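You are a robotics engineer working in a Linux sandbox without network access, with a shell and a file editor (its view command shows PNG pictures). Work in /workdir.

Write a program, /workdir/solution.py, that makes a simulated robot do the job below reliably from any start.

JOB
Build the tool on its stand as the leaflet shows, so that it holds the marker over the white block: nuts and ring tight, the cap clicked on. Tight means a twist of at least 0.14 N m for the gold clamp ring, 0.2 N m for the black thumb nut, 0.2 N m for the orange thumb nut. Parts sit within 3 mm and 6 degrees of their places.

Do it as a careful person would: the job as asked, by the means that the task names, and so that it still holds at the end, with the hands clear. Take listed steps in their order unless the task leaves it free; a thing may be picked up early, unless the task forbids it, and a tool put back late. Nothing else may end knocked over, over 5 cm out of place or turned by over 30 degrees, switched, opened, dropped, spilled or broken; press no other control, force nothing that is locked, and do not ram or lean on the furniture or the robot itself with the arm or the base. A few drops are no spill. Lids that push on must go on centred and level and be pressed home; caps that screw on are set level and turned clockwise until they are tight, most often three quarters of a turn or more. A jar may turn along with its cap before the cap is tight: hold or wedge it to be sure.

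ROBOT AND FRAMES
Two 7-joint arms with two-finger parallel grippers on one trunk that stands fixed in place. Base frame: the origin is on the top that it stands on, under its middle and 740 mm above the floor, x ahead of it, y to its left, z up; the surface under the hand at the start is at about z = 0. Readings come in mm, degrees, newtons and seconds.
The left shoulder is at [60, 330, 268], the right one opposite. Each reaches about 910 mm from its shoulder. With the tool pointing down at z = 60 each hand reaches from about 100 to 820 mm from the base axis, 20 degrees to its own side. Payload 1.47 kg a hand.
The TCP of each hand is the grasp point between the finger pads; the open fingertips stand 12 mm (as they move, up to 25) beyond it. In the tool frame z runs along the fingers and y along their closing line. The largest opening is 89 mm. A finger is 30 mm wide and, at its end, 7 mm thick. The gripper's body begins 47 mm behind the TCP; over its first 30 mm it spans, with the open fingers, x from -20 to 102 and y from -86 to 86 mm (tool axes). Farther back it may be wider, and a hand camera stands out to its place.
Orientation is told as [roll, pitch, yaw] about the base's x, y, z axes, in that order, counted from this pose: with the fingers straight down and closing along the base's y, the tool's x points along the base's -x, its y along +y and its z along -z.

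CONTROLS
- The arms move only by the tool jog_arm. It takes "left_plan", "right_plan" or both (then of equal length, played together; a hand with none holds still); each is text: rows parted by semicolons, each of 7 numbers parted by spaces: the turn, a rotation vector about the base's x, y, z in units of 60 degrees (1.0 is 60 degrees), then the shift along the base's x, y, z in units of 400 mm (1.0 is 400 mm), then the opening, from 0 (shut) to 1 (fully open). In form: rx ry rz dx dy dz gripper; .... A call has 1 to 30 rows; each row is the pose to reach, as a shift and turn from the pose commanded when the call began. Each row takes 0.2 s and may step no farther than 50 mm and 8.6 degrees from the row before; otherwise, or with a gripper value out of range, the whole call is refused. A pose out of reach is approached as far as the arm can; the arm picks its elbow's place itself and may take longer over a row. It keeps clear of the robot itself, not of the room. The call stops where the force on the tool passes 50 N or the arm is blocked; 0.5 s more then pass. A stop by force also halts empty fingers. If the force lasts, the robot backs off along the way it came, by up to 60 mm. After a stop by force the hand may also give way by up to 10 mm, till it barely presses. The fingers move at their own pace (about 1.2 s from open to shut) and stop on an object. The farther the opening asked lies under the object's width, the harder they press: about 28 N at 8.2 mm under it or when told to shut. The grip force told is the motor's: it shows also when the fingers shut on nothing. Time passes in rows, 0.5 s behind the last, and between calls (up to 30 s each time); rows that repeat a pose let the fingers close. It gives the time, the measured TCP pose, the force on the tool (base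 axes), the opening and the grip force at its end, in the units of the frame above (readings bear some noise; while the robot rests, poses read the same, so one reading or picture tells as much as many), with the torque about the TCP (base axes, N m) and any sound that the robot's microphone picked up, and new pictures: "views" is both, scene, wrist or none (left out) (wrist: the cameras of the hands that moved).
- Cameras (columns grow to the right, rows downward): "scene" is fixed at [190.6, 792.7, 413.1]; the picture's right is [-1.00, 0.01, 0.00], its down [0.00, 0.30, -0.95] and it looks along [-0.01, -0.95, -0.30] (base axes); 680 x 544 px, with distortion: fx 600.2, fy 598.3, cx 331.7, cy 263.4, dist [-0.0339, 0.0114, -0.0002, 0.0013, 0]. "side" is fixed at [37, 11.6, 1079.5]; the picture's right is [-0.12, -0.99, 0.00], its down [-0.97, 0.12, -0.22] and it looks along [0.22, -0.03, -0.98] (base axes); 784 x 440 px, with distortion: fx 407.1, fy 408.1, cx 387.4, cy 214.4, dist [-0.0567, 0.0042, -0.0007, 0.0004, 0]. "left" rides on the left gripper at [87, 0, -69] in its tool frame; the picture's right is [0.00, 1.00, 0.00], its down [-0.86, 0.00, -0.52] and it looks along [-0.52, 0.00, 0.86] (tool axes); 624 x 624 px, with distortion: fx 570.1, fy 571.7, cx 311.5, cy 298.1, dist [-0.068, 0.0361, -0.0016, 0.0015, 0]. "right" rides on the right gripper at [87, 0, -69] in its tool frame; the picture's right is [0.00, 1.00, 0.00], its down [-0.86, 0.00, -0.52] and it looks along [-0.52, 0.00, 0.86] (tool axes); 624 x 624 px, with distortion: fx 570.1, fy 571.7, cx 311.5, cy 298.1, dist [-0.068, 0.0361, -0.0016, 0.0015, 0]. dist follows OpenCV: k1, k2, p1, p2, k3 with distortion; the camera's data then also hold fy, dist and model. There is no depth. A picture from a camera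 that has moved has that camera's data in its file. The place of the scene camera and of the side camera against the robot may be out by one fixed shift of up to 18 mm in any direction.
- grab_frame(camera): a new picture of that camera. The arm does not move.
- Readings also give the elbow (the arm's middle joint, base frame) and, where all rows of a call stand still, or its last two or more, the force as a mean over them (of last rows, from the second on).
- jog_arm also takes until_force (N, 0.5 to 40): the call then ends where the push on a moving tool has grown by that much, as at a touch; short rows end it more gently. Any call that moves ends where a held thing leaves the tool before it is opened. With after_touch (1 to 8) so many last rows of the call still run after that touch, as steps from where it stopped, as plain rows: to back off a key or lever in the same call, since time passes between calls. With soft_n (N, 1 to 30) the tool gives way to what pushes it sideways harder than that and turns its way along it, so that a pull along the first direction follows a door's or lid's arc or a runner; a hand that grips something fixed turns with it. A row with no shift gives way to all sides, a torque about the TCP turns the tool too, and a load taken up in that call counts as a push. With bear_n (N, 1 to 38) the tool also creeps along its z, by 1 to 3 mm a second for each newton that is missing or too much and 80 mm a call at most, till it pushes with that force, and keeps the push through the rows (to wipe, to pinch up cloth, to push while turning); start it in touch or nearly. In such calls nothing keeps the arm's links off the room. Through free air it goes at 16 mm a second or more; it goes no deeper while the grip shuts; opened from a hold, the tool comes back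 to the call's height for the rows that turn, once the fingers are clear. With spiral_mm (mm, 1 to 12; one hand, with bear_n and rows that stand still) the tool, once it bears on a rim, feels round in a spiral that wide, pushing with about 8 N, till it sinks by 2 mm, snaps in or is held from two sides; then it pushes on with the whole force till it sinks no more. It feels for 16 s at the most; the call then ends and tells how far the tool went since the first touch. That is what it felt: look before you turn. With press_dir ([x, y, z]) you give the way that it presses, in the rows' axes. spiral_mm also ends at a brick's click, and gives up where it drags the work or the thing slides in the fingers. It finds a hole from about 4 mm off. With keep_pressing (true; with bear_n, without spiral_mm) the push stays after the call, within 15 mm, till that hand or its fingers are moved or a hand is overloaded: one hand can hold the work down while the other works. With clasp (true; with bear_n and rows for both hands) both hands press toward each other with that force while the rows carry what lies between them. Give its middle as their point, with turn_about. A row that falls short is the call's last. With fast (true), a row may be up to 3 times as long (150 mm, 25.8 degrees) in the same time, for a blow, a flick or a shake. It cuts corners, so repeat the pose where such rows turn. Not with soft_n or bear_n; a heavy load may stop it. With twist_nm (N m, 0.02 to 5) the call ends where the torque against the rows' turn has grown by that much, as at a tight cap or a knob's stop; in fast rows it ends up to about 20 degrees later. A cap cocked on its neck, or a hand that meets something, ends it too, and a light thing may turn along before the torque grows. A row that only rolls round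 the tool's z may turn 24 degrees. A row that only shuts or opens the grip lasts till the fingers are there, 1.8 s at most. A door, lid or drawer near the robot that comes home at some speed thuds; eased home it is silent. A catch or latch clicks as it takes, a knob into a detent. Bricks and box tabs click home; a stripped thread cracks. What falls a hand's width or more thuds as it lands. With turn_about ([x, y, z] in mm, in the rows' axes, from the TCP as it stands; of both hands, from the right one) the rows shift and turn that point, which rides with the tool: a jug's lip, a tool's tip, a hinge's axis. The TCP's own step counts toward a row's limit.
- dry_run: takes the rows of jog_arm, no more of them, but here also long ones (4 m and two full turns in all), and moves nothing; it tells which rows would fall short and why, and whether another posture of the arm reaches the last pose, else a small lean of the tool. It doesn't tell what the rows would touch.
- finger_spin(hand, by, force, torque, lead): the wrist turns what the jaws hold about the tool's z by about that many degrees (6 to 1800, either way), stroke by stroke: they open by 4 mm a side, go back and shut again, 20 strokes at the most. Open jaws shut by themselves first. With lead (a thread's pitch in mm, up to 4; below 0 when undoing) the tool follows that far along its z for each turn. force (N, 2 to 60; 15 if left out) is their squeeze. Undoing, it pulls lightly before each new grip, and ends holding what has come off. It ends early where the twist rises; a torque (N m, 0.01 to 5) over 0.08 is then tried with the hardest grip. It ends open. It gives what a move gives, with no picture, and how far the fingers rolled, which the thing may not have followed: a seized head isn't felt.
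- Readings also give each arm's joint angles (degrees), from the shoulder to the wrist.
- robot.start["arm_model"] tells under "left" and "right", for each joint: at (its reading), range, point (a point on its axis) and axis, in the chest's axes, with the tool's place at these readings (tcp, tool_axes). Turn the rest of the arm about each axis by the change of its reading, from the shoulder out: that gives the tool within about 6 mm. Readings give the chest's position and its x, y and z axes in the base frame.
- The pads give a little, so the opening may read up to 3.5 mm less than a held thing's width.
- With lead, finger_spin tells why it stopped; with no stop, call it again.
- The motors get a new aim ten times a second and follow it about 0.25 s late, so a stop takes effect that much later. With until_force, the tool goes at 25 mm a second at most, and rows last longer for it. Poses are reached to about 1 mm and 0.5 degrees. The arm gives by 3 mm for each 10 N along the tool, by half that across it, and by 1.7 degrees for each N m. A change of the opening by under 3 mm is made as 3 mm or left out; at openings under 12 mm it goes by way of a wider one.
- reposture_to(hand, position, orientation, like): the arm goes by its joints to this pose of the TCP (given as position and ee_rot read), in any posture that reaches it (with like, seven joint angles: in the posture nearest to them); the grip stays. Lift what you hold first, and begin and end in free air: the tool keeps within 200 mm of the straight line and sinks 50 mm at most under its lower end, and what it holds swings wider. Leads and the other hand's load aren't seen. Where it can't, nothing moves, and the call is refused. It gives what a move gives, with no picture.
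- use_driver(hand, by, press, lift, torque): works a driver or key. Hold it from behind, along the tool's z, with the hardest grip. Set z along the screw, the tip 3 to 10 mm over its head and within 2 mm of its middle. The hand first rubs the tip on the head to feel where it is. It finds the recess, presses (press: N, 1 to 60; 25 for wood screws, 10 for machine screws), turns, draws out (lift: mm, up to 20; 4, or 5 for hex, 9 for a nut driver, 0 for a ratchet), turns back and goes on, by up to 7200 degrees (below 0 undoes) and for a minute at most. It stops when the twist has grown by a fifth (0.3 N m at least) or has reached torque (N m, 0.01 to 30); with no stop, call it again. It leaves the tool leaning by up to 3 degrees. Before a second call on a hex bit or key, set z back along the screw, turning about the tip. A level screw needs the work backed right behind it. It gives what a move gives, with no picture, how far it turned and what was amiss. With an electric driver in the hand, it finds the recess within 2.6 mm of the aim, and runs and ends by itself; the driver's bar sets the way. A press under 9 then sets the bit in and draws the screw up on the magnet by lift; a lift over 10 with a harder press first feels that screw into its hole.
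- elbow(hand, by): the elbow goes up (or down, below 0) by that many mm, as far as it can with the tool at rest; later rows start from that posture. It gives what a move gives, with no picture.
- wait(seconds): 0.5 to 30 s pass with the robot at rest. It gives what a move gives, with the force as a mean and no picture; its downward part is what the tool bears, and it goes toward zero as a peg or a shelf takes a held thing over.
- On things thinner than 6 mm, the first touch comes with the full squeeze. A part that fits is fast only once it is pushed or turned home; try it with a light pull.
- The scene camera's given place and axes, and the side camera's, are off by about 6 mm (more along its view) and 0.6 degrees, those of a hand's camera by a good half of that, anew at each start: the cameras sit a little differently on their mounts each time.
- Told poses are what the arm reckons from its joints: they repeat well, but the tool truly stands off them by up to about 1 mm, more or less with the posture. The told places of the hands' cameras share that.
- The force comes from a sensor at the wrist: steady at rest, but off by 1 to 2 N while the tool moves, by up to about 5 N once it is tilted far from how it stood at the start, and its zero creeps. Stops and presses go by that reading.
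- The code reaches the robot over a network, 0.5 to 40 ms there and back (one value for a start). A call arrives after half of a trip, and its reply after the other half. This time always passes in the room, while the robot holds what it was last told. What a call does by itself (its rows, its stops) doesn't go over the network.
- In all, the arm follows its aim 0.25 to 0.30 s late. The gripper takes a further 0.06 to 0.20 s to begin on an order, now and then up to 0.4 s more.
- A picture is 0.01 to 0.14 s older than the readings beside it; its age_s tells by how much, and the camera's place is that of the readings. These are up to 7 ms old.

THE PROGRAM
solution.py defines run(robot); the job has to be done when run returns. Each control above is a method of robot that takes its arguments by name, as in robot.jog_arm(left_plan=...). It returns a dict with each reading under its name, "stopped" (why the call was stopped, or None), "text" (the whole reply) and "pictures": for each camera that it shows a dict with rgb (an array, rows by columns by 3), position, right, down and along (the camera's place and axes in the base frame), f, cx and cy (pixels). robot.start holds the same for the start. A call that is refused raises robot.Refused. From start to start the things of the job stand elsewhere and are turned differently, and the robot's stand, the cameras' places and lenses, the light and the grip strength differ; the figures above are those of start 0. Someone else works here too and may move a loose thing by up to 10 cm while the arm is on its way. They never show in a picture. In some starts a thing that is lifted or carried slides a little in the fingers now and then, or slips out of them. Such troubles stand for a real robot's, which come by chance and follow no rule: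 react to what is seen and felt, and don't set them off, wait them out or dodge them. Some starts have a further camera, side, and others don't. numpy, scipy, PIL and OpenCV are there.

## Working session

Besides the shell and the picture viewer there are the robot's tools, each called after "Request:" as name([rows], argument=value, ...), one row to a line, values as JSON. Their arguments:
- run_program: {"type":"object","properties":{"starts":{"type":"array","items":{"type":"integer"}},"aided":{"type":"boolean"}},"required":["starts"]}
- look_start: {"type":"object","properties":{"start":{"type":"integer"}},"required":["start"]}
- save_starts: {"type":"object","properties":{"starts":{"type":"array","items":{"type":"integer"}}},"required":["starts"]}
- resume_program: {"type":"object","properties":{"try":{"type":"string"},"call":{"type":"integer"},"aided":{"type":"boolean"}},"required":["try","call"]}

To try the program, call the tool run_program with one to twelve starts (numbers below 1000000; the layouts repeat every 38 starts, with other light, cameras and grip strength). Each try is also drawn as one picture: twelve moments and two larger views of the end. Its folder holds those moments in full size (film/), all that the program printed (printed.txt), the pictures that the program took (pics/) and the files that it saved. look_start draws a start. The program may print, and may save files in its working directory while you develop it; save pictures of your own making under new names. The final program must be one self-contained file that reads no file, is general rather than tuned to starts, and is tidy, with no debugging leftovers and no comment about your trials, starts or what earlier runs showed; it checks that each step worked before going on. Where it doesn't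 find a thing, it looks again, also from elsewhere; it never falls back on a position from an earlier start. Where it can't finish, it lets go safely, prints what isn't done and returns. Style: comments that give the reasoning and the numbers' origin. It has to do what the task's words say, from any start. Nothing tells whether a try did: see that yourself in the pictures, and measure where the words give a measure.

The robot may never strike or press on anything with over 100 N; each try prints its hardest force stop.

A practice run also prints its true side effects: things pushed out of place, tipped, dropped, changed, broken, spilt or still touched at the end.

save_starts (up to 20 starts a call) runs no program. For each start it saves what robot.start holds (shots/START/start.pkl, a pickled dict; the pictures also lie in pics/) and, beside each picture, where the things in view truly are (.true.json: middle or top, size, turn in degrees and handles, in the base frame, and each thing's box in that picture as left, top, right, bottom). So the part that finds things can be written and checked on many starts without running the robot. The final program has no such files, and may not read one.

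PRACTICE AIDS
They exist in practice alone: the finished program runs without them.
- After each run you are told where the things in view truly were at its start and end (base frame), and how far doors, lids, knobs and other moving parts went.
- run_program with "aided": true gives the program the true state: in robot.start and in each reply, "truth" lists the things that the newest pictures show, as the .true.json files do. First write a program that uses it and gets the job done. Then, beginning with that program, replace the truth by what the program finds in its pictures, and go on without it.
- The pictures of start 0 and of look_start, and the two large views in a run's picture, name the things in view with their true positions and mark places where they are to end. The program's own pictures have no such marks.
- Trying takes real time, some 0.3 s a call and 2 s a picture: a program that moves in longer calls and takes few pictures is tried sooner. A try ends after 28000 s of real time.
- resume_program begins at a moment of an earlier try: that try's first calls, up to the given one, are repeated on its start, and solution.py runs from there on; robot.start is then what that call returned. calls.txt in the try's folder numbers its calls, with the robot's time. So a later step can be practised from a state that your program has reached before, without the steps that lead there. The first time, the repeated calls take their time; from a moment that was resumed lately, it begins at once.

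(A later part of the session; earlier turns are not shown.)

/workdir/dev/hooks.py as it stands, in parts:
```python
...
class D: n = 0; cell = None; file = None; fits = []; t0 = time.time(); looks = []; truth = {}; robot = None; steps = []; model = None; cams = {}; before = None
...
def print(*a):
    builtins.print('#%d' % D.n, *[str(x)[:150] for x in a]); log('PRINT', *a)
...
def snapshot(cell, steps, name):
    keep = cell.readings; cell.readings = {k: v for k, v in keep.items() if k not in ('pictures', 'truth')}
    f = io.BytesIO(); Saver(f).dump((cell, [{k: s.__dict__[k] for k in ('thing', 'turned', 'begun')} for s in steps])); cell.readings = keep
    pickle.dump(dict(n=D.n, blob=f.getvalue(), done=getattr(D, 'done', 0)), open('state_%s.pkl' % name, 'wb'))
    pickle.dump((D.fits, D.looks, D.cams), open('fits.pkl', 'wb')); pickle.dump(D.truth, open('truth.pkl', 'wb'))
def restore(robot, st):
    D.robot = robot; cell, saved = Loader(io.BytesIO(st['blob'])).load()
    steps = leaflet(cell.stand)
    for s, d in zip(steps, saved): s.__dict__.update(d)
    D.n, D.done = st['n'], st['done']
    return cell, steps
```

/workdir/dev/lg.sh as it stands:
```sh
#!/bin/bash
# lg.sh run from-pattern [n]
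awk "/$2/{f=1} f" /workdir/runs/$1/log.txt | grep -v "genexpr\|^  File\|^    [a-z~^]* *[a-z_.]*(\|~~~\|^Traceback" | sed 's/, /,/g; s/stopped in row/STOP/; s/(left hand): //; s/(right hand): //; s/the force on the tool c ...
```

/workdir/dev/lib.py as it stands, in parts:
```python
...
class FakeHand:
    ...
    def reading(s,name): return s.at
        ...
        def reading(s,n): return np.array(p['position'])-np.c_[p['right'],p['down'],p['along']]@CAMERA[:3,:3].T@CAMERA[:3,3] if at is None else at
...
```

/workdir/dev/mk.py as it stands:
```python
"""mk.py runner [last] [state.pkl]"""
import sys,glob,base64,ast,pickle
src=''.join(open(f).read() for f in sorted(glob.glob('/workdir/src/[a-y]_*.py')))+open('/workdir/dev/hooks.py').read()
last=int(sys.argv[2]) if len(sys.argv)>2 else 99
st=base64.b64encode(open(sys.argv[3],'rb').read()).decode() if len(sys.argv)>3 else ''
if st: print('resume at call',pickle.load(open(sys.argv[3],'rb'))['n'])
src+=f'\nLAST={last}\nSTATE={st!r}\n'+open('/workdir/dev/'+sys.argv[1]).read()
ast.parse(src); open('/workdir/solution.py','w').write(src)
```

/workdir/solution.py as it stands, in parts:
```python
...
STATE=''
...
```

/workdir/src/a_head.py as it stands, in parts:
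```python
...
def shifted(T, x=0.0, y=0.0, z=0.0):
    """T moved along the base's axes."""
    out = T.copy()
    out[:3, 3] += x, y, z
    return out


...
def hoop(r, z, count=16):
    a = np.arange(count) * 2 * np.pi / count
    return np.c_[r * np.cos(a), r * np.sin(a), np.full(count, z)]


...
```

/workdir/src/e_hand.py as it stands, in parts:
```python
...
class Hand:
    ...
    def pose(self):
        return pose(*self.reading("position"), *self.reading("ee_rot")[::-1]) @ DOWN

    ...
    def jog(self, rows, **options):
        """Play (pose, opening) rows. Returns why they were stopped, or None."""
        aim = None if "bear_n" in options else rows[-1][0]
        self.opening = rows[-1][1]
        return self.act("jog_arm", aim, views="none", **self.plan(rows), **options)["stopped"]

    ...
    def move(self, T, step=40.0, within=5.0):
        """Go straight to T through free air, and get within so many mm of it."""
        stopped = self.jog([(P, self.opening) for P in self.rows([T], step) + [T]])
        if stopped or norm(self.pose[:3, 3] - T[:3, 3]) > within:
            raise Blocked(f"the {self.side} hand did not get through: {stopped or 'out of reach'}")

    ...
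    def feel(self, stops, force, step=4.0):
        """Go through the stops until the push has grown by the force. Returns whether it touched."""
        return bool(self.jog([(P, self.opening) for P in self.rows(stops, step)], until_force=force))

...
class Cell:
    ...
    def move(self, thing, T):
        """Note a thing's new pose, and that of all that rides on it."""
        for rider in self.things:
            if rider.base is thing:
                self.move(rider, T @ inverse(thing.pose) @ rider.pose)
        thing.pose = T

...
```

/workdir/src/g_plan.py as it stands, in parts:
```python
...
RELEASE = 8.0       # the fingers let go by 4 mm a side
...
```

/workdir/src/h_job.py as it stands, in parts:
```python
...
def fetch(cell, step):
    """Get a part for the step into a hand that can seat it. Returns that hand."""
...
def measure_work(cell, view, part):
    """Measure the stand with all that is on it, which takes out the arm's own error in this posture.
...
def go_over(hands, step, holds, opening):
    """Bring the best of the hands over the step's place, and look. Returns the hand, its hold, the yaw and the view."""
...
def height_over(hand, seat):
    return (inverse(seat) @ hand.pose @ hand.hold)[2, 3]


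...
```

View /workdir/view/a.png

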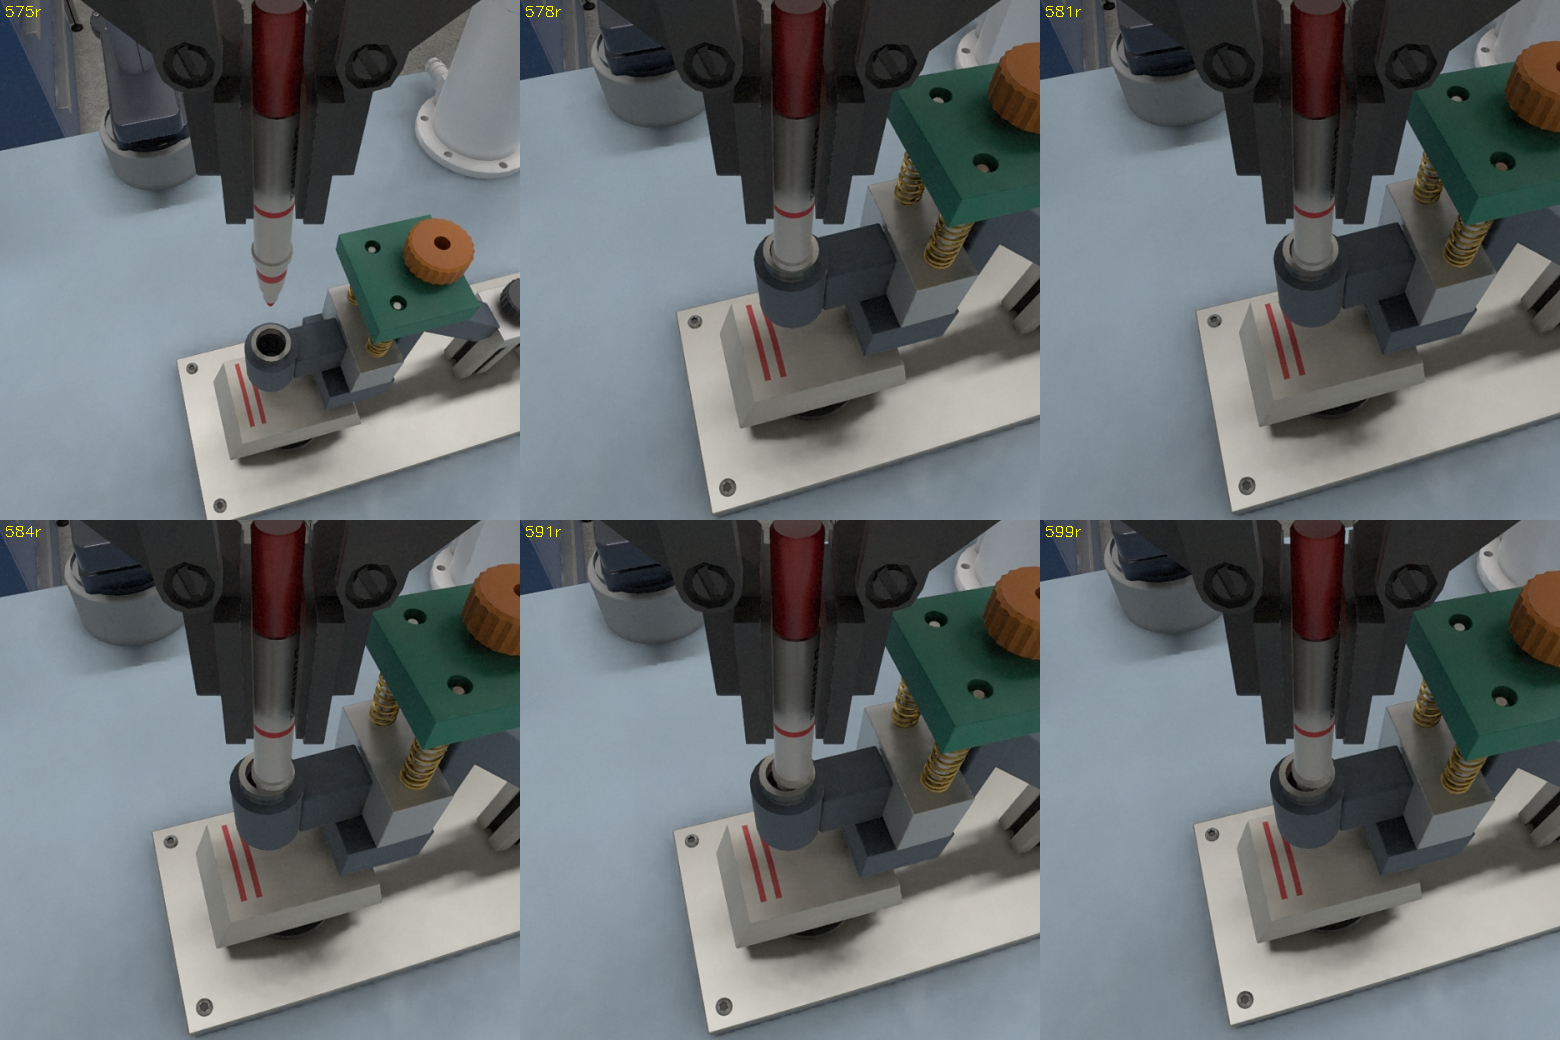

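```bash
cd /workdir; sed -n 135,185p src_v1/h_job.py; for r in runs/0{1,2}*; do if [ -f $r/log.txt ] && grep -q "STEP 14" $r/log.txt; then echo $r; fi; done
```

```text
    measure_hold(hand, view)
    measure_work(cell, view, step.base.thing)
    return step.base.thing.pose @ local


def height_over(hand, seat):
    return (inverse(seat) @ hand.pose @ hand.hold)[2, 3]


def lower(hand, seat, entry, depth=0.0):
    """Slide the load down its guide to a depth under its seat; on a rim, feel round for the hole."""
    def at(height):
        return seat @ pose(z=height) @ inverse(hand.hold)

    hand.move(at(entry + 10))
    for _ in range(4):
        heights = np.arange(height_over(hand, seat) - 1, -depth - 3.1, -1.0)
        touched = hand.feel([at(h) for h in heights if h > entry - 5 or h < 3], 6, step=40)
        height = height_over(hand, seat)
        log("height", height, touched)
        if not touched or height < 2 - depth:
            return height
        if height > entry - 4 or hand.load.kind in ("marker", "ring", "cap"):
            hand.jog([(hand.aim, 0)] * 2, bear_n=10, spiral_mm=4)
        else:
            hand.jog([(hand.aim, 0)] * 4, bear_n=10, soft_n=2)
        seat = shifted(seat, *((hand.pose @ hand.hold)[:2, 3] - (seat @ pose(z=height))[:2, 3]))
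        if height_over(hand, seat) < 1.5 - depth:
            return height_over(hand, seat)
    raise Trouble(f"the {hand.load.kind} does not go in")


def let_go(hand, width, rise):
    thing = hand.load
    thing.pose = hand.pose @ hand.hold
    hand.set_fingers(width + RELEASE)
    hand.load = None
    hand.move(shifted(hand.aim, z=rise), step=25)


def set_down(hand, pick, spot, joints):
    """Stand the load on the table."""
    thing = hand.load
    hand.travel(backed(spot @ inverse(hand.hold), APPROACH), joints)
    measure_hold(hand, hand.look())
    T = spot @ inverse(hand.hold)
    hand.move(backed(T, 8), step=25)
    hand.feel([shifted(T, z=-4)], 4, step=2)
    thing.pose = pose(*(hand.pose @ hand.hold)[:2, 3], 0, yaw_of(spot))
    hand.set_fingers(pick.opening)
    hand.load = None
runs/018_start10
runs/019_start10
runs/020_start10
runs/027_start1
runs/027_start10
runs/027_start3
```

```bash
cd /workdir; cat dev/e9.py; for r in 018 019 020; do W=220 dev/lg.sh ${r}_start10 "STEP 14" 40 | grep -i "height\|spiral" | head -6; done; W=200 dev/lg.sh 027_start3 "STEP 14" 220 | grep -v "fit \|look" | sed -n 8,125p | cut -c1-170
```

```text
def run(robot):
    cell, steps = restore(robot, pickle.loads(base64.b64decode(STATE)))
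    cell.readings = robot.start; h = cell.hands[1]; h.aim = h.pose; h.opening = 0; A = h.pose.copy(); A[:2, 3] = 288.0, -315.3
    for dx, dy in [(0, 0), (0, -1), (0, -2), (0, -3), (0, -4), (0, 1), (0, 2), (-1, -2), (1, -2), (-2, -2), (2, -2)]:
        B = shifted(A, dx, dy); h.move(B)
        h.feel([shifted(B, z=-7 - 1.25 * k) for k in range(10)], 6, step=40)
        builtins.print(dx, dy, h.pose[:3, 3], h.reading('force'), h.reading('torque'))
        h.move(shifted(h.pose, z=A[2, 3] - h.pose[2, 3]))
height 6.4 True
height 5.92 True
height 5.72 True
height 5.43 True
height 25.21 True
  #487 t1037/511 jog r 2 {'bear_n': 10,'spiral_mm': 4} [284.6,-361.4,177.9] [0.5,2.1,-179.7] F [-0.5,0.5,0.3] M [-0.09,-0.04,0.0] w 11.5 28.1 the right tool went since the first touch: [-1.4,-1.5,-28.4] STOP 2 it sank an
height 24.48 True
  #487 t1031/50 jog r 2 {'bear_n': 10,'spiral_mm': 4} [287.6,-362.6,178.4] [-0.4,0.9,-179.8] F [-0.6,0.9,0.3] M [-0.11,-0.05,0.0] w 11.5 28.1 the right tool went since the first touch: [0.4,-1.7,-28.1] STOP 2 it sank and
  #1011 t1570/2889 jog r 3  [445.3,-320.5,175.1] [0.0,0.2,-104.9] F [-0.8,0.3,-0.3] M [-0.06,-0.12,0.0] w 28.5 0.1
  #1012 t1574/2890 jog r 14 {'until_force': 8} [445.5,-320.4,119.7] [0.0,0.2,-104.9] F [-0.8,0.4,-0.1] M [-0.07,-0.11,0.0] w 28.5 0.0
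  #1013 t1575/2891 jog r 2  [445.4,-320.4,119.6] [0.0,0.1,-104.9] F [-0.7,0.3,-0.1] M [-0.05,-0.1,0.01] w 11.8 25.8
  #1015 t1577/2894 jog r 6  [445.3,-320.3,234.9] [-0.1,0.1,-104.9] F [-0.7,0.3,-0.6] M [-0.07,-0.09,0.0] w 11.8 26.2
 > install marker
  #1016 t1579/2896 rep r 1  [288.2,-61.9,283.2] [0.2,1.8,-135.3] F [-0.4,0.2,-0.5] M [-0.04,-0.05,0.01] w 11.8 26.3
 > lower marker
  #1018 t1581/2898 jog r 2  [289.7,-61.0,255.0] [0.2,1.3,-134.8] F [-0.6,0.2,-0.3] M [-0.05,-0.08,0.0] w 11.8 26.0
  #1019 t1586/2903 jog r 26 {'until_force': 6} [290.4,-61.5,207.8] [0.2,1.3,-134.8] F [-1.0,0.1,0.9] M [-0.08,-0.04,0.01] w 11.8 25.7 STOP 18 force
  #1021 t1587/2906 jog r 2  [290.6,-61.8,210.3] [-0.1,1.6,-135.3] F [-0.5,0.3,-0.4] M [-0.07,-0.06,0.0] w 11.8 25.7
  #1022 t1588/2909 jog r 14 {'until_force': 6} [291.2,-61.7,207.6] [-0.1,1.6,-135.3] F [-0.7,0.2,0.7] M [-0.07,-0.06,0.01] w 11.8 26.2 STOP 5 force
  #1024 t1589/2911 jog r 2  [290.3,-59.6,210.6] [-0.1,1.6,-134.8] F [-0.6,0.3,-0.6] M [-0.06,-0.08,0.0] w 11.8 25.8
  #1025 t1591/2914 jog r 14 {'until_force': 6} [290.6,-59.6,208.1] [-0.2,1.6,-134.8] F [-0.6,0.2,0.6] M [-0.08,-0.05,0.01] w 11.8 25.7 STOP 5 force
  #1027 t1592/2916 jog r 2  [289.3,-60.4,210.8] [0.5,1.6,-134.8] F [-0.6,0.5,-0.4] M [-0.09,-0.07,0.0] w 11.8 26.0
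  #1028 t1594/2919 jog r 15 {'until_force': 6} [289.1,-60.4,207.6] [0.5,1.5,-134.8] F [-0.7,0.2,0.7] M [-0.09,-0.05,0.01] w 11.8 25.6 STOP 7 force
  #1030 t1595/2921 jog r 2  [287.8,-61.9,210.5] [-0.2,2.4,-135.0] F [-0.4,0.4,-0.5] M [-0.08,-0.04,0.0] w 11.8 26.1
  #1031 t1596/2923 jog r 14 {'until_force': 6} [288.1,-61.5,207.3] [-0.2,2.4,-135.0] F [-0.8,0.1,0.6] M [-0.07,-0.03,0.01] w 11.8 25.9 STOP 6 force
  #1033 t1598/2926 jog r 2  [288.2,-63.6,210.5] [-0.2,2.4,-135.0] F [-0.6,0.4,-0.5] M [-0.08,-0.06,0.0] w 11.8 26.2
  #1034 t1599/2929 jog r 14 {'until_force': 6} [288.5,-63.2,207.5] [-0.2,2.4,-135.0] F [-0.5,0.0,0.9] M [-0.08,-0.04,0.01] w 11.8 25.6 STOP 6 force
  #1036 t1600/2932 jog r 2  [289.4,-63.3,210.3] [0.1,2.0,-135.0] F [-0.6,0.2,-0.5] M [-0.05,-0.07,0.0] w 11.8 25.8
  #1037 t1602/2935 jog r 14 {'until_force': 6} [290.6,-63.0,207.0] [0.3,2.1,-135.1] F [-0.9,-0.2,1.0] M [-0.05,-0.06,0.01] w 11.8 26.6 STOP 6 force
  #1039 t1603/2938 jog r 2  [291.7,-62.0,210.1] [0.2,2.1,-135.1] F [-0.5,0.3,-0.5] M [-0.06,-0.06,0.0] w 11.8 25.7
  #1040 t1605/2941 jog r 14 {'until_force': 6} [292.3,-61.8,207.8] [0.2,2.1,-135.0] F [-0.8,0.0,0.7] M [-0.05,-0.06,0.0] w 11.8 25.8 STOP 6 force
  #1042 t1606/2944 jog r 2  [292.1,-60.7,210.3] [0.0,2.4,-135.0] F [-0.7,-0.4,-0.5] M [-0.06,-0.05,0.0] w 11.8 26.3
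  #1043 t1607/2947 jog r 14 {'until_force': 6} [292.1,-60.7,208.0] [-0.1,2.5,-135.1] F [-0.6,-0.1,0.7] M [-0.04,-0.06,0.01] w 11.8 25.6 STOP 5 force
  #1045 t1608/2951 jog r 2  [290.9,-59.1,210.8] [0.3,1.9,-135.1] F [-1.0,-1.5,-0.9] M [-0.16,-0.01,0.01] w 11.8 25.6
  #1046 t1610/2955 jog r 15 {'until_force': 6} [291.3,-58.7,208.0] [0.4,1.9,-135.0] F [-0.7,-0.3,0.2] M [-0.07,-0.05,0.01] w 11.8 25.3 STOP 6 force
  #1048 t1611/2959 jog r 2  [289.2,-59.0,211.1] [-0.3,1.9,-135.0] F [-0.6,-0.5,-0.3] M [-0.1,-0.08,0.0] w 11.8 26.4
  #1049 t1613/2963 jog r 15 {'until_force': 6} [289.4,-59.2,208.2] [-0.4,1.9,-135.0] F [-0.7,-0.1,0.5] M [-0.06,-0.04,0.01] w 11.8 26.1 STOP 6 force
  #1051 t1614/2967 jog r 2  [287.9,-58.5,210.9] [0.1,2.1,-135.1] F [-0.2,-1.3,-0.8] M [-0.15,-0.06,0.0] w 11.8 26.3
  #1052 t1616/2971 jog r 15 {'until_force': 6} [287.6,-58.6,208.1] [0.2,2.0,-135.0] F [-0.6,-0.2,0.2] M [-0.1,-0.05,0.0] w 11.8 26.2 STOP 6 force
  #1054 t1617/2974 jog r 2  [286.0,-60.5,211.0] [-0.1,3.8,-135.0] F [-0.4,0.2,-0.2] M [-0.05,-0.06,0.0] w 11.8 25.8
  #1055 t1618/2978 jog r 15 {'until_force': 6} [286.7,-60.9,207.9] [-0.1,3.8,-135.0] F [-0.8,-0.1,0.9] M [-0.07,-0.07,0.01] w 11.8 26.0 STOP 6 force
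  #1057 t1620/2982 jog r 2  [285.3,-62.2,210.9] [-0.1,3.8,-135.0] F [-0.5,0.2,-0.5] M [-0.04,-0.07,0.0] w 11.8 25.8
  #1058 t1621/2985 jog r 15 {'until_force': 6} [285.9,-61.8,207.5] [-0.1,3.8,-135.0] F [-0.6,-0.1,0.7] M [-0.06,-0.06,0.01] w 11.8 25.7 STOP 6 force
  #1060 t1622/2988 jog r 2  [285.7,-64.1,210.8] [-0.1,3.1,-135.0] F [-0.6,0.3,-0.4] M [-0.06,-0.07,0.0] w 11.8 26.1
  #1061 t1624/2992 jog r 15 {'until_force': 6} [286.2,-64.2,207.3] [-0.1,3.1,-135.0] F [-0.5,-0.2,0.7] M [-0.06,-0.05,0.01] w 11.8 25.7 STOP 6 force
  #1063 t1625/2995 jog r 2  [286.6,-65.2,210.6] [0.2,3.4,-135.0] F [-0.5,0.6,-0.4] M [-0.06,-0.06,0.0] w 11.8 25.7
  #1064 t1627/2998 jog r 14 {'until_force': 6} [287.3,-64.9,207.2] [0.3,3.4,-135.0] F [-0.6,0.1,0.8] M [-0.07,-0.06,0.0] w 11.8 26.3 STOP 6 force
  #1066 t1628/3001 jog r 2  [289.2,-65.1,209.9] [-0.1,3.2,-135.0] F [0.0,0.3,-0.7] M [-0.06,0.01,0.01] w 11.8 26.0
  #1067 t1630/3004 jog r 14 {'until_force': 6} [289.1,-65.1,207.0] [-0.1,3.1,-135.0] F [-0.5,0.3,0.4] M [-0.07,-0.05,0.0] w 11.8 25.3 STOP 6 force
  #1069 t1630/3007 jog r 2  [290.2,-64.8,210.0] [0.2,3.4,-135.0] F [-0.7,0.6,-0.5] M [-0.02,-0.02,0.0] w 11.8 26.1
  #1070 t1632/3010 jog r 14 {'until_force': 6} [290.5,-64.8,207.1] [0.2,3.4,-135.0] F [-0.5,0.1,0.9] M [-0.07,-0.01,0.0] w 11.8 25.4 STOP 6 force
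  #1072 t1633/3012 jog r 2  [291.6,-64.0,210.1] [0.2,3.4,-135.0] F [-0.4,0.4,-0.3] M [-0.08,-0.05,0.01] w 11.8 25.8
  #1073 t1635/3015 jog r 14 {'until_force': 6} [292.0,-63.8,207.4] [0.2,3.4,-135.0] F [-0.6,0.2,0.6] M [-0.09,-0.02,0.0] w 11.8 26.3 STOP 6 force
PRINT the marker does not go in
 > recover
  #1075 t1636/3018 jog r 5  [291.6,-64.6,283.8] [0.2,3.4,-135.0] F [-0.4,0.2,-0.3] M [-0.05,-0.05,0.0] w 11.8 25.5
 > set_down
  #1076 t1639/3020 rep r 1  [443.3,-328.4,235.5] [0.1,3.3,-105.3] F [-0.3,0.3,-0.2] M [-0.06,-0.02,-0.01] w 11.8 26.3
  #1078 t1640/3022 jog r 3  [444.6,-324.0,166.7] [0.1,3.3,-104.8] F [-0.3,0.4,-0.3] M [-0.08,-0.02,0.0] w 11.8 25.9
  #1079 t1643/3024 jog r 11 {'until_force': 6} [444.9,-321.9,126.5] [0.1,3.3,-104.8] F [-0.6,0.0,-0.1] M [-0.11,-0.05,0.0] w 11.8 26.2
  #1080 t1645/3026 jog r 11 {'until_force': 3} [444.7,-322.1,121.2] [0.1,3.3,-104.8] F [-0.5,0.6,0.6] M [-0.1,-0.04,0.0] w 11.8 26.1 STOP 8 force
  #1081 t1646/3026 jog r 2  [444.7,-322.0,121.2] [0.1,3.3,-104.8] F [-0.3,0.6,0.2] M [-0.12,-0.03,0.0] w 28.5 0.1
  #1082 t1648/3027 jog r 6  [443.3,-328.5,235.6] [0.1,3.3,-104.8] F [-0.4,0.4,-0.2] M [-0.07,-0.05,0.0] w 28.5 0.0
  PLAN marker cost 0.6 (0.4s) right pick 0.0 pitch 0 graze False open 28 thing [445.1 -320.7 23.0 y-104.7 t0.1] spot None
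  #1083 t1650/3029 rep r 1  [446.1,-320.8,235.0] [0.1,0.1,-59.7] F [-0.4,0.2,-0.3] M [-0.06,-0.05,0.01] w 28.5 0.0
  #1085 t1651/3030 jog r 3  [444.5,-320.7,174.7] [-0.1,-0.4,-59.8] F [-0.6,0.1,0.0] M [-0.03,-0.05,0.0] w 28.5 0.1
  #1086 t1655/3032 jog r 14 {'until_force': 8} [444.8,-320.7,120.3] [-0.1,-0.4,-59.8] F [-0.6,0.2,0.0] M [-0.06,-0.08,0.01] w 28.5 0.0
  #1087 t1656/3033 jog r 2  [444.7,-320.7,120.2] [-0.1,-0.4,-59.8] F [-0.7,0.1,0.0] M [-0.04,-0.08,0.01] w 12.2 25.7
  #1089 t1658/3035 jog r 6  [444.7,-320.3,235.0] [-0.1,-0.4,-59.8] F [-0.5,0.3,-0.3] M [-0.07,-0.06,0.0] w 12.2 26.2
 > install marker
  #1090 t1660/3037 rep r 1  [290.0,-62.1,284.7] [-0.2,0.7,-89.5] F [-0.2,0.1,-0.3] M [-0.03,-0.02,0.01] w 12.2 25.7
 > lower marker
  #1092 t1662/3039 jog r 2  [290.8,-62.5,253.9] [-0.2,0.7,-89.5] F [-0.8,0.5,-0.3] M [-0.09,-0.1,0.01] w 12.2 26.2
  #1093 t1669/3046 jog r 26 {'until_force': 6} [291.6,-62.1,178.5] [-0.2,0.9,-89.5] F [-0.6,0.3,0.6] M [-0.06,-0.08,-0.01] w 12.2 25.6 STOP 26 force
  #1094 t1670/3048 jog r 2  [291.6,-62.1,178.4] [-0.2,0.9,-89.5] F [-0.7,0.4,0.0] M [-0.08,-0.08,0.0] w 20.9 0.1
  #1095 t1672/3049 jog r 7  [291.0,-62.8,304.5] [-0.2,0.9,-89.5] F [-0.6,0.3,-0.3] M [-0.07,-0.08,0.0] w 20.9 0.1
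 > press_home marker
  #1096 t1674/3051 jog r 2  [291.0,-62.8,304.3] [-0.2,0.9,-89.5] F [-0.6,0.3,-0.3] M [-0.06,-0.07,0.0] w 0.0 21.2
  #1097 t1676/3053 rep r 1  [291.2,-61.8,333.8] [0.0,-0.1,-14.2] F [-0.4,0.5,-0.2] M [-0.1,-0.05,-0.01] w 0.0 20.7
  #1099 t1681/3057 jog r 19 {'until_force': 5} [291.2,-62.0,239.9] [-0.1,0.0,-13.8] F [-0.8,0.3,-0.2] M [-0.07,-0.09,0.01] w 0.0 21.2
  #1100 t1685/3061 jog r 18 {'until_force': 4} [291.4,-61.0,227.8] [-0.1,0.0,-13.8] F [-0.4,0.2,0.6] M [-0.08,-0.05,0.01] w 0.0 20.9 STOP 17 force
  #1101 t1687/3065 jog r 8 {'bear_n': 6} [291.7,-61.3,227.5] [0.2,-0.1,-13.9] F [-0.5,-0.3,6.4] M [-0.1,-0.03,-0.01] w 0.0 20.0
  #1102 t1689/3066 jog r 6  [290.6,-61.7,329.5] [0.0,0.0,-13.8] F [-0.6,0.2,-0.4] M [-0.05,-0.07,0.0] w 0.0 21.1
STEP 15 ring at call 1102
  PLAN ring cost 1.8 (0.5s) right pick 0.9 pitch 0 graze False open 44 thing [252.5 -495.4 0.0 y-0.8 t0.0] spot None
  #1103 t1691/3068 jog r 2  [290.6,-61.7,329.1] [-0.1,0.0,-13.8] F [-0.7,0.3,-0.3] M [-0.06,-0.09,0.0] w 43.3 0.1
  #1104 t1694/3071 rep r 1  [371.2,-306.6,238.9] [0.0,0.0,172.8] F [-0.8,0.3,-0.4] M [-0.07,-0.11,0.01] w 43.3 0.0
  #1105 t1698/3073 rep r 1  [252.8,-495.0,145.3] [0.1,-0.2,-0.7] F [-0.4,0.5,-0.2] M [-0.09,-0.05,0.0] w 43.3 0.1
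  #1107 t1699/3075 jog r 4  [250.3,-496.0,43.6] [0.1,-0.1,-0.5] F [-0.6,0.4,-0.2] M [-0.08,-0.08,0.01] w 43.3 0.1
  #1109 t1700/3077 jog r 2  [250.2,-496.0,43.6] [0.1,-0.2,-0.5] F [-0.5,0.5,-0.3] M [-0.09,-0.06,0.01] w 43.3 0.1
  #1110 t1701/3078 jog r 4 {'until_force': 8} [250.2,-495.7,30.7] [0.1,-0.1,-0.6] F [-0.3,0.4,-0.1] M [-0.08,-0.03,0.01] w 43.3 0.0
  #1111 t1703/3079 jog r 2  [250.1,-495.7,30.6] [0.1,-0.1,-1.1] F [-0.5,0.6,-0.1] M [-0.1,-0.06,0.01] w 28.1 25.8
  #1113 t1704/3082 jog r 6  [249.5,-495.3,145.6] [0.1,-0.1,-1.0] F [-0.5,0.6,-0.4] M [-0.11,-0.05,0.01] w 27.4 26.0
 > install ring
  #1114 t1707/3086 rep r 1  [364.4,-307.0,212.1] [0.0,0.0,135.2] F [-0.4,0.3,-0.5] M [-0.06,-0.05,-0.01] w 27.4 25.6
  #1115 t1710/3090 rep r 1  [290.9,-61.8,274.1] [0.1,-0.3,-89.4] F [-0.5,0.3,-0.6] M [-0.07,-0.05,0.01] w 27.4 25.7
 > lower ring
  #1117 t1712/3093 jog r 5  [291.1,-61.1,244.8] [0.1,-0.2,-59.5] F [-0.5,0.6,-0.2] M [-0.11,-0.06,0.01] w 27.4 25.9
  #1118 t1717/3101 jog r 18 {'until_force': 6} [291.3,-61.0,176.8] [0.0,-0.2,-59.5] F [-0.9,0.4,0.8] M [-0.1,-0.05,0.01] w 27.4 25.6 STOP 16 force
  #1120 t1718/3105 jog r 4 {'bear_n': 10,'soft_n': 2} [291.4,-60.9,176.3] [0.2,-0.1,-59.6] F [-1.3,-1.0,9.1] M [-0.19,0.06,0.01] w 27.4 25.9
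  #1121 t1720/3107 jog r 2  [291.7,-60.7,176.3] [-0.4,0.0,-59.1] F [-1.4,0.4,5.6] M [-0.12,0.04,0.01] w 27.4 25.4
  #1122 t1721/3110 jog r 8 {'until_force': 6} [291.5,-60.8,176.6] [-0.4,-0.1,-59.0] F [-0.9,0.1,1.4] M [-0.11,-0.01,0.02] w 27.4 25.9 STOP 5 force
  #1123 t1722/3113 jog r 5 {'bear_n': 5} [291.4,-61.3,176.4] [-0.2,-0.7,-119.2] F [-1.3,-0.9,4.5] M [-0.17,0.01,0.02] w 27.4 26.4
  #1124 t1724/3116 jog r 5  [290.6,-61.5,180.4] [-0.2,-0.6,-119.1] F [-0.6,0.6,-0.5] M [-0.11,-0.08,0.0] w 27.4 26.0
  #1125 t1726/3119 jog r 5  [291.4,-61.7,181.3] [-0.5,-0.1,-59.5] F [-0.7,0.8,-0.9] M [-0.13,-0.08,0.01] w 27.4 25.9
 > lower ring
  #1126 t1727/3121 jog r 3  [292.6,-61.9,245.5] [0.2,-0.2,-59.9] F [-0.6,0.7,-0.5] M [-0.12,-0.09,0.0] w 27.4 26.1
  #1127 t1730/3125 jog r 18 {'until_force': 6} [293.1,-60.9,227.2] [0.2,-0.2,-59.9] F [-0.4,0.6,0.8] M [-0.14,-0.04,0.0] w 27.4 25.7 STOP 9 force
  #1129 t1731/3129 jog r 4 {'bear_n': 10,'soft_n': 2} [293.9,-60.5,226.7] [0.5,-0.1,-59.9] F [-1.0,-0.5,10.0] M [-0.16,0.01,0.0] w 27.4 26.2
  #1130 t1732/3131 jog r 2  [293.2,-61.2,226.7] [-0.3,-0.2,-59.1] F [-0.7,0.4,5.4] M [-0.14,-0.01,0.0] w 27.4 26.0
  #1131 t1733/3133 jog r 10 {'until_force': 6} [293.4,-60.8,227.0] [-0.2,-0.2,-59.1] F [-0.7,0.6,1.0] M [-0.14,-0.08,0.0] w 27.4 26.3 STOP 1 force
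  #1133 t1734/3137 jog r 4 {'bear_n': 10,'soft_n': 2} [294.2,-60.2,226.5] [0.1,0.0,-59.1] F [-1.4,-1.1,10.4] M [-0.2,-0.04,0.01] w 27.4 25.8
  #1134 t1735/3139 jog r 2  [293.6,-60.5,226.6] [-0.5,-0.1,-59.6] F [-0.9,0.3,5.5] M [-0.15,-0.05,0.01] w 27.4 26.0
  #1135 t1736/3141 jog r 10 {'until_force': 6} [293.3,-60.6,226.8] [-0.2,0.0,-59.6] F [-0.5,0.5,0.8] M [-0.11,-0.06,0.0] w 27.4 25.7 STOP 1 force
  #1137 t1738/3145 jog r 4 {'bear_n': 10,'soft_n': 2} [293.7,-59.8,226.6] [-0.3,-0.3,-59.6] F [-1.0,-0.9,10.3] M [-0.17,0.01,0.01] w 27.4 25.9
  #1138 t1739/3147 jog r 2  [293.2,-60.3,226.8] [-0.1,-0.3,-59.6] F [-0.7,0.2,5.5] M [-0.15,-0.02,0.01] w 27.4 25.8
  #1139 t1740/3149 jog r 10 {'until_force': 6} [293.4,-60.5,227.0] [0.0,-0.2,-59.6] F [-0.6,0.5,1.0] M [-0.11,-0.06,0.01] w 27.4 26.1 STOP 1 force
  #1141 t1741/3153 jog r 4 {'bear_n': 10,'soft_n': 2} [294.0,-60.4,226.7] [0.3,-0.1,-59.6] F [-1.1,-0.7,10.2] M [-0.19,0.02,0.01] w 27.4 25.6
PRINT the ring does not go in
 > recover
  #1142 t1742/3155 jog r 3  [292.6,-61.6,268.8] [0.0,-0.2,-59.6] F [-0.6,0.6,-0.7] M [-0.12,-0.08,0.0] w 27.4 25.9
 > set_down
  #1143 t1745/3159 rep r 1  [365.5,-308.8,209.2] [-0.1,0.0,149.7] F [-0.5,0.6,-0.5] M [-0.11,-0.05,0.0] w 27.4 25.6
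  #1144 t1748/3162 rep r 1  [250.2,-496.2,146.6] [0.0,-0.3,-1.2] F [-0.5,0.4,-0.3] M [-0.08,-0.05,0.01] w 27.4 25.8
  #1146 t1749/3165 jog r 3  [249.7,-496.1,77.4] [0.0,-0.2,-1.1] F [-0.5,0.6,-0.4] M [-0.11,-0.06,0.01] w 27.4 25.8
  #1147 t1752/3169 jog r 11 {'until_force': 6} [250.4,-496.0,37.3] [0.0,-0.2,-1.1] F [-0.6,0.5,-0.4] M [-0.09,-0.08,0.01] w 27.4 26.3
```

```bash
cd /workdir; cat > dev/e10.py <<'E'

def run(robot):
    cell, steps = restore(robot, pickle.loads(base64.b64decode(STATE)))
    step = steps[D.done]; h = fetch(cell, step)
    _, _, yaw, view = go_over([h], step, [h.hold], h.pick.width + RELEASE)
    measure_work(cell, view, step.base.thing)
    seat = step.seat(yaw)
    at = lambda z, a=(0, 0, 0): shifted(seat, *a) @ pose(z=z) @ inverse(h.hold)
    h.move(at(72)); h.feel([at(33)], 6)
    def own():
        A = h.aim
        k = np.arange(1, 31); r = 1.5 * np.sqrt(k / 30); a = 2 * np.pi * 3.3 * np.sqrt(k / 30)
        h.jog([(shifted(A, x, y), 0) for x, y in zip(r * np.cos(a), r * np.sin(a))], bear_n=4, soft_n=3)
    for name, method in (('spiral', lambda: h.jog([(h.aim, 0)] * 2, bear_n=8, spiral_mm=2.5)), ('own', own)):
        for a in np.r_[[(0, 0, 0)], hoop(0.7, 0, 4), hoop(1.4, 0, 6)]:
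            h.move(at(32, a))
            h.feel([at(z, a) for z in np.arange(31, 20, -1.25)], 5, step=40)
            z0 = height_over(h, seat); p0 = (h.pose @ h.hold - seat)[:2, 3]; r = None
            if z0 > 24: t = cell.readings['time_s']; method(); r = round(cell.readings['time_s'] - t, 1)
            builtins.print(name, a[:2], p0, '%.1f -> %.1f' % (z0, height_over(h, seat)), (h.pose @ h.hold - seat)[:2, 3], h.reading('force'), r, str(cell.readings['stopped'])[-60:])
            h.move(shifted(h.pose, z=32 - height_over(h, seat)), 10)
    snapshot(cell, steps, 'end')
E
python dev/mk.py e10.py 99 runs/027_start1/state_14.pkl
```

```text
resume at call 564
```

Request:
resume_program(try="027_start1", call=564)

```text
start 1: the program crashed; ended at 1165 s after 39 calls; force stops 0; side effects: ts marker is still touched; picture: runs/028_start1/film.png
truly, at the start (base frame, mm): block mount middle [184.0, 17.0, 17.0], turned -157.0 degrees; white sample block middle [236.0, -328.0, 21.0], turned 72.0 degrees; profile post middle [183.0, 449.0, 38.0], turned -74.0 degrees; profile post middle [437.0, 332.0, 38.0], turned -140.0 degrees; tool body middle [376.0, 533.0, 54.0], turned -174.0 degrees; guide rod middle [430.0, -17.0, 52.0], turned -94.0 degrees; coil spring middle [426.0, -91.0, 37.0], turned -94.0 degrees; guide rod middle [427.0, -57.0, 52.0], turned -94.0 degrees; coil spring middle [424.0, -126.0, 37.0], turned -94.0 degrees; marker carriage middle [361.0, -292.0, 18.0], turned -126.0 degrees; green spring plate middle [157.0, -129.0, 6.0], turned -47.0 degrees; tracing marker middle [419.0, -200.0, 84.0], turned -94.0 degrees; black thumb nut middle [451.0, 150.0, 8.0], turned -65.0 degrees; black thumb nut middle [387.0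, 97.0, 8.0], turned -4.0 degrees; orange thumb nut middle [315.0, 348.0, 8.0], turned 179.0 degrees; gold clamp ring middle [267.0, -207.0, 8.0], turned -1.0 degrees
truly, at the end (base frame, mm): block mount middle [290.0, 50.0, 29.0], turned -90.0 degrees; white sample block middle [290.0, 50.0, 57.0], turned -90.0 degrees; profile post middle [290.0, 195.0, 49.0], turned -90.0 degrees; profile post middle [290.0, 250.0, 49.0], turned -90.0 degrees; tool body middle [290.0, 165.0, 141.0], turned -90.0 degrees; guide rod middle [304.0, 87.0, 138.0], turned -16.0 degrees; coil spring middle [277.0, 86.0, 158.0], turned 44.0 degrees; guide rod middle [276.0, 87.0, 138.0], turned -106.0 degrees; coil spring middle [304.0, 86.0, 158.0], turned 119.0 degrees; marker carriage middle [291.0, 61.0, 129.0], turned -89.0 degrees; green spring plate middle [290.0, 97.0, 182.0], turned -90.0 degrees; tracing marker middle [292.0, 37.0, 170.0], turned -13.0 degrees; black thumb nut middle [290.0, 250.0, 108.0], turned -74.0 degrees; black thumb nut middle [290.0, 195.0, 108.0], turned 74.0 degrees; orange thumb nut middle [290.0, 108.0, 195.0], turned -59.0 degrees; gold clamp ring middle [267.0, -207.0, 8.0], turned -1.0 degrees
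spiral [0. 0.] [ 0.13 -0.54] 27.6 -> -0.7 [-0.58  0.39] [-0.2  0.4  1.1] 6.7 d from two sides; the commanded pose is now the measured one
spiral [0.7 0. ] [ 1.25 -0.56] 27.5 -> -1.0 [-0.14 -1.08] [-0.4  0.7  1.2] 8.5 d from two sides; the commanded pose is now the measured one
spiral [0.  0.7] [-0.27  0.38] 21.1 -> 21.1 [-0.27  0.38] [ 0.1  0.8 -0.2] None None
spiral [-0.7  0. ] [-1.07 -0.22] 20.9 -> 20.9 [-1.07 -0.22] [ 0.3  0.2 -0.1] None None
spiral [-0.  -0.7] [ 0.43 -1.66] 27.4 -> -0.9 [-1.13 -0.74] [-0.2  0.6  0.7] 5.8 d from two sides; the commanded pose is now the measured one
spiral [1.4 0. ] [ 1.31 -0.56] 27.4 -> -1.2 [-0.4  -1.48] [-0.4  0.5  0.8] 9.2 d from two sides; the commanded pose is now the measured one
spiral [0.7  1.21] [ 1.69 -0.1 ] 27.2 -> -0.8 [ 1.15 -0.5 ] [-0.1  1.   1.4] 9.3 d from two sides; the commanded pose is now the measured one
Traceback (most recent call last):
  File "solution.py", line 2645, in run
    h.move(shifted(h.pose, z=32 - height_over(h, seat)), 10)
    ~~~~~~^^^^^^^^^^^^^^^^^^^^^^^^^^^^^^^^^^^^^^^^^^^^^^^^^^
  File "solution.py", line 1312, in move
    raise Blocked(f"the {self.side} hand did not get through: {stopped or 'out of reach'}")
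<run_path>.Blocked: the left hand did not get through: out of reach
```

```bash
cd /workdir; tail -12 runs/028_start1/log.txt | cut -c1-420; grep -n -B6 "out of reach" runs/027_start3/log.txt | cut -c1-300
```

```text
  #592 t1127/1132 jog l 2  [291.0, 35.8, 211.1] [0.2, 0.7, 134.5] F [-0.3, 0.5, -0.4] M [-0.09, -0.04, 0.0] w 12.0 27.1
  #593 t1130/1136 jog l 9 {'until_force': 5} [291.2, 35.5, 206.6] [0.3, 0.7, 134.5] F [-0.1, 0.2, 0.8] M [-0.09, 0.0, 0.0] w 12.0 27.8 stopped in row 8 (left hand): the force on the tool changed by as much as was asked; the commanded pose now lies on the row's line, as far along as the tool got
  #594 t1135/1151 jog l 2 {'bear_n': 8, 'spiral_mm': 2.5} [288.8, 36.3, 178.3] [-0.1, 1.0, 134.8] F [-0.2, 0.6, 0.7] M [-0.08, -0.02, 0.01] w 12.0 28.1 the left tool went since the first touch: [-2.7, 0.6, -27.8] stopped in row 2 (left hand): it sank and bears again, or is held from two sides; the commanded pose is now the measured one
  #595 t1137/1154 jog l 5  [288.5, 35.9, 211.6] [-0.1, 1.1, 134.8] F [-0.1, 0.3, -0.2] M [-0.07, -0.01, -0.01] w 12.0 28.1
  #596 t1138/1157 jog l 2  [292.3, 36.6, 211.2] [0.1, 0.4, 134.8] F [-0.3, 0.1, -0.1] M [-0.06, -0.02, 0.0] w 12.0 27.5
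  #597 t1140/1162 jog l 9 {'until_force': 5} [292.2, 36.0, 206.6] [0.1, 0.4, 134.8] F [0.0, 0.4, 1.1] M [-0.12, 0.02, 0.0] w 12.0 27.8 stopped in row 8 (left hand): the force on the tool changed by as much as was asked; the commanded pose now lies on the row's line, as far along as the tool got
  #598 t1149/1188 jog l 2 {'bear_n': 8, 'spiral_mm': 2.5} [289.9, 36.4, 178.0] [0.4, 1.2, 134.6] F [-0.4, 0.5, 0.8] M [-0.04, 0.04, 0.01] w 12.0 27.4 the left tool went since the first touch: [-2.5, 0.6, -28.0] stopped in row 2 (left hand): it sank and bears again, or is held from two sides; the commanded pose is now the measured one
  #599 t1151/1191 jog l 5  [289.9, 36.4, 212.1] [0.4, 1.3, 134.6] F [0.3, 0.0, -0.5] M [-0.03, 0.05, 0.0] w 12.0 28.3
  #600 t1152/1192 jog l 2  [291.5, 37.9, 211.2] [0.0, 0.6, 134.6] F [0.1, 0.0, -0.4] M [-0.02, 0.02, 0.0] w 12.0 27.9
  #601 t1154/1195 jog l 9 {'until_force': 5} [292.1, 36.7, 206.4] [0.0, 0.7, 134.6] F [0.2, -0.3, 1.0] M [-0.06, 0.03, 0.0] w 12.0 28.0 stopped in row 8 (left hand): the force on the tool changed by as much as was asked; the commanded pose now lies on the row's line, as far along as the tool got
  #602 t1163/1220 jog l 2 {'bear_n': 8, 'spiral_mm': 2.5} [291.8, 35.1, 178.4] [-0.4, 0.1, 134.9] F [-0.1, 1.0, 1.4] M [-0.13, 0.03, 0.0] w 12.0 27.9 the left tool went since the first touch: [-0.5, -1.7, -28.0] stopped in row 2 (left hand): it sank and bears again, or is held from two sides; the commanded pose is now the measured one
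  #603 t1165/1224 jog l 5  [291.2, 36.1, 205.2] [-0.4, 0.1, 134.9] F [-0.9, 1.9, -3.8] M [0.2, -0.01, 0.01] w 12.0 27.8
2040-    fit <genexpr> ring sup 0.51 d [ 0.03 -0.03 -0.86] [0.14 0.04 0.  ]
2041-    fit <genexpr> ring sup 0.19 d [ 0.04  0.02 -0.46] [0.01 0.01 0.  ]
2042-    fit <genexpr> ring sup 0.18 d [ 0.04  0.01 -0.17] [ 0.03 -0.01  0.  ]
2043-    fit measure_hold ring sup 0.55 d [-0.21 -0.05 -0.05] [ 0.08 -1.18  0.  ]
2044-  #1384 t2087/3640 jog l 4 {'bear_n': 10, 'soft_n': 2} [290.9, -63.9, 202.5] [-0.1, 0.7, 119.9] F [0.9, 1.2, 9.9] M [-0.18, 0.18, -0.04] w 28.1 25.8
2045-  #1385 t2088/3642 jog l 2  [290.1, -61.6, 198.6] [0.2, -0.7, 119.9] F [0.9, 1.3, -1.5] M [-0.19, 0.15, -0.03] w 28.1 25.6
2046:PRINT the left hand did not get through: out of reach
```

```bash
cd /workdir; cat > dev/e10.py <<'E'

def run(robot):
    cell, steps = restore(robot, pickle.loads(base64.b64decode(STATE)))
    step = steps[D.done]; h = fetch(cell, step)
    _, _, yaw, view = go_over([h], step, [h.hold], h.pick.width + RELEASE)
    measure_work(cell, view, step.base.thing)
    seat = step.seat(yaw)
    at = lambda z, a=(0, 0, 0): shifted(seat, *a) @ pose(z=z) @ inverse(h.hold)
    for a in np.r_[[(0, 0, 0)], hoop(0.8, 0, 3), hoop(1.6, 0, 5)]:
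        h.move(at(70, a), within=99); builtins.print('--', a[:2]); z = 70
        for _ in range(4):
            marks = [m for m in np.arange(z - 1, -3, -1.25) if min(abs(m - k) for k in (55, 30, 6, 2)) < 4.5]
            h.feel([at(m, a) for m in marks[-28:]], 5, step=40)
            z0 = height_over(h, seat); p0 = (h.pose @ h.hold - seat)[:2, 3]; r = None
            if z0 > 4: t = cell.readings['time_s']; h.jog([(h.aim, 0)] * 2, bear_n=8, spiral_mm=2.5); r = round(cell.readings['time_s'] - t, 1)
            z = height_over(h, seat); a = np.r_[(h.pose @ h.hold - seat)[:2, 3], 0]
            builtins.print(p0, '%.1f -> %.1f' % (z0, z), a[:2], h.reading('force'), r, str(cell.readings['stopped'])[30:70])
            if z < 4: break
        h.move(shifted(h.pose, z=70 - height_over(h, seat)), 10, 99)
    snapshot(cell, steps, 'end')
E
python dev/mk.py e10.py 99 runs/027_start3/state_15.pkl
```

```text
resume at call 1102
```

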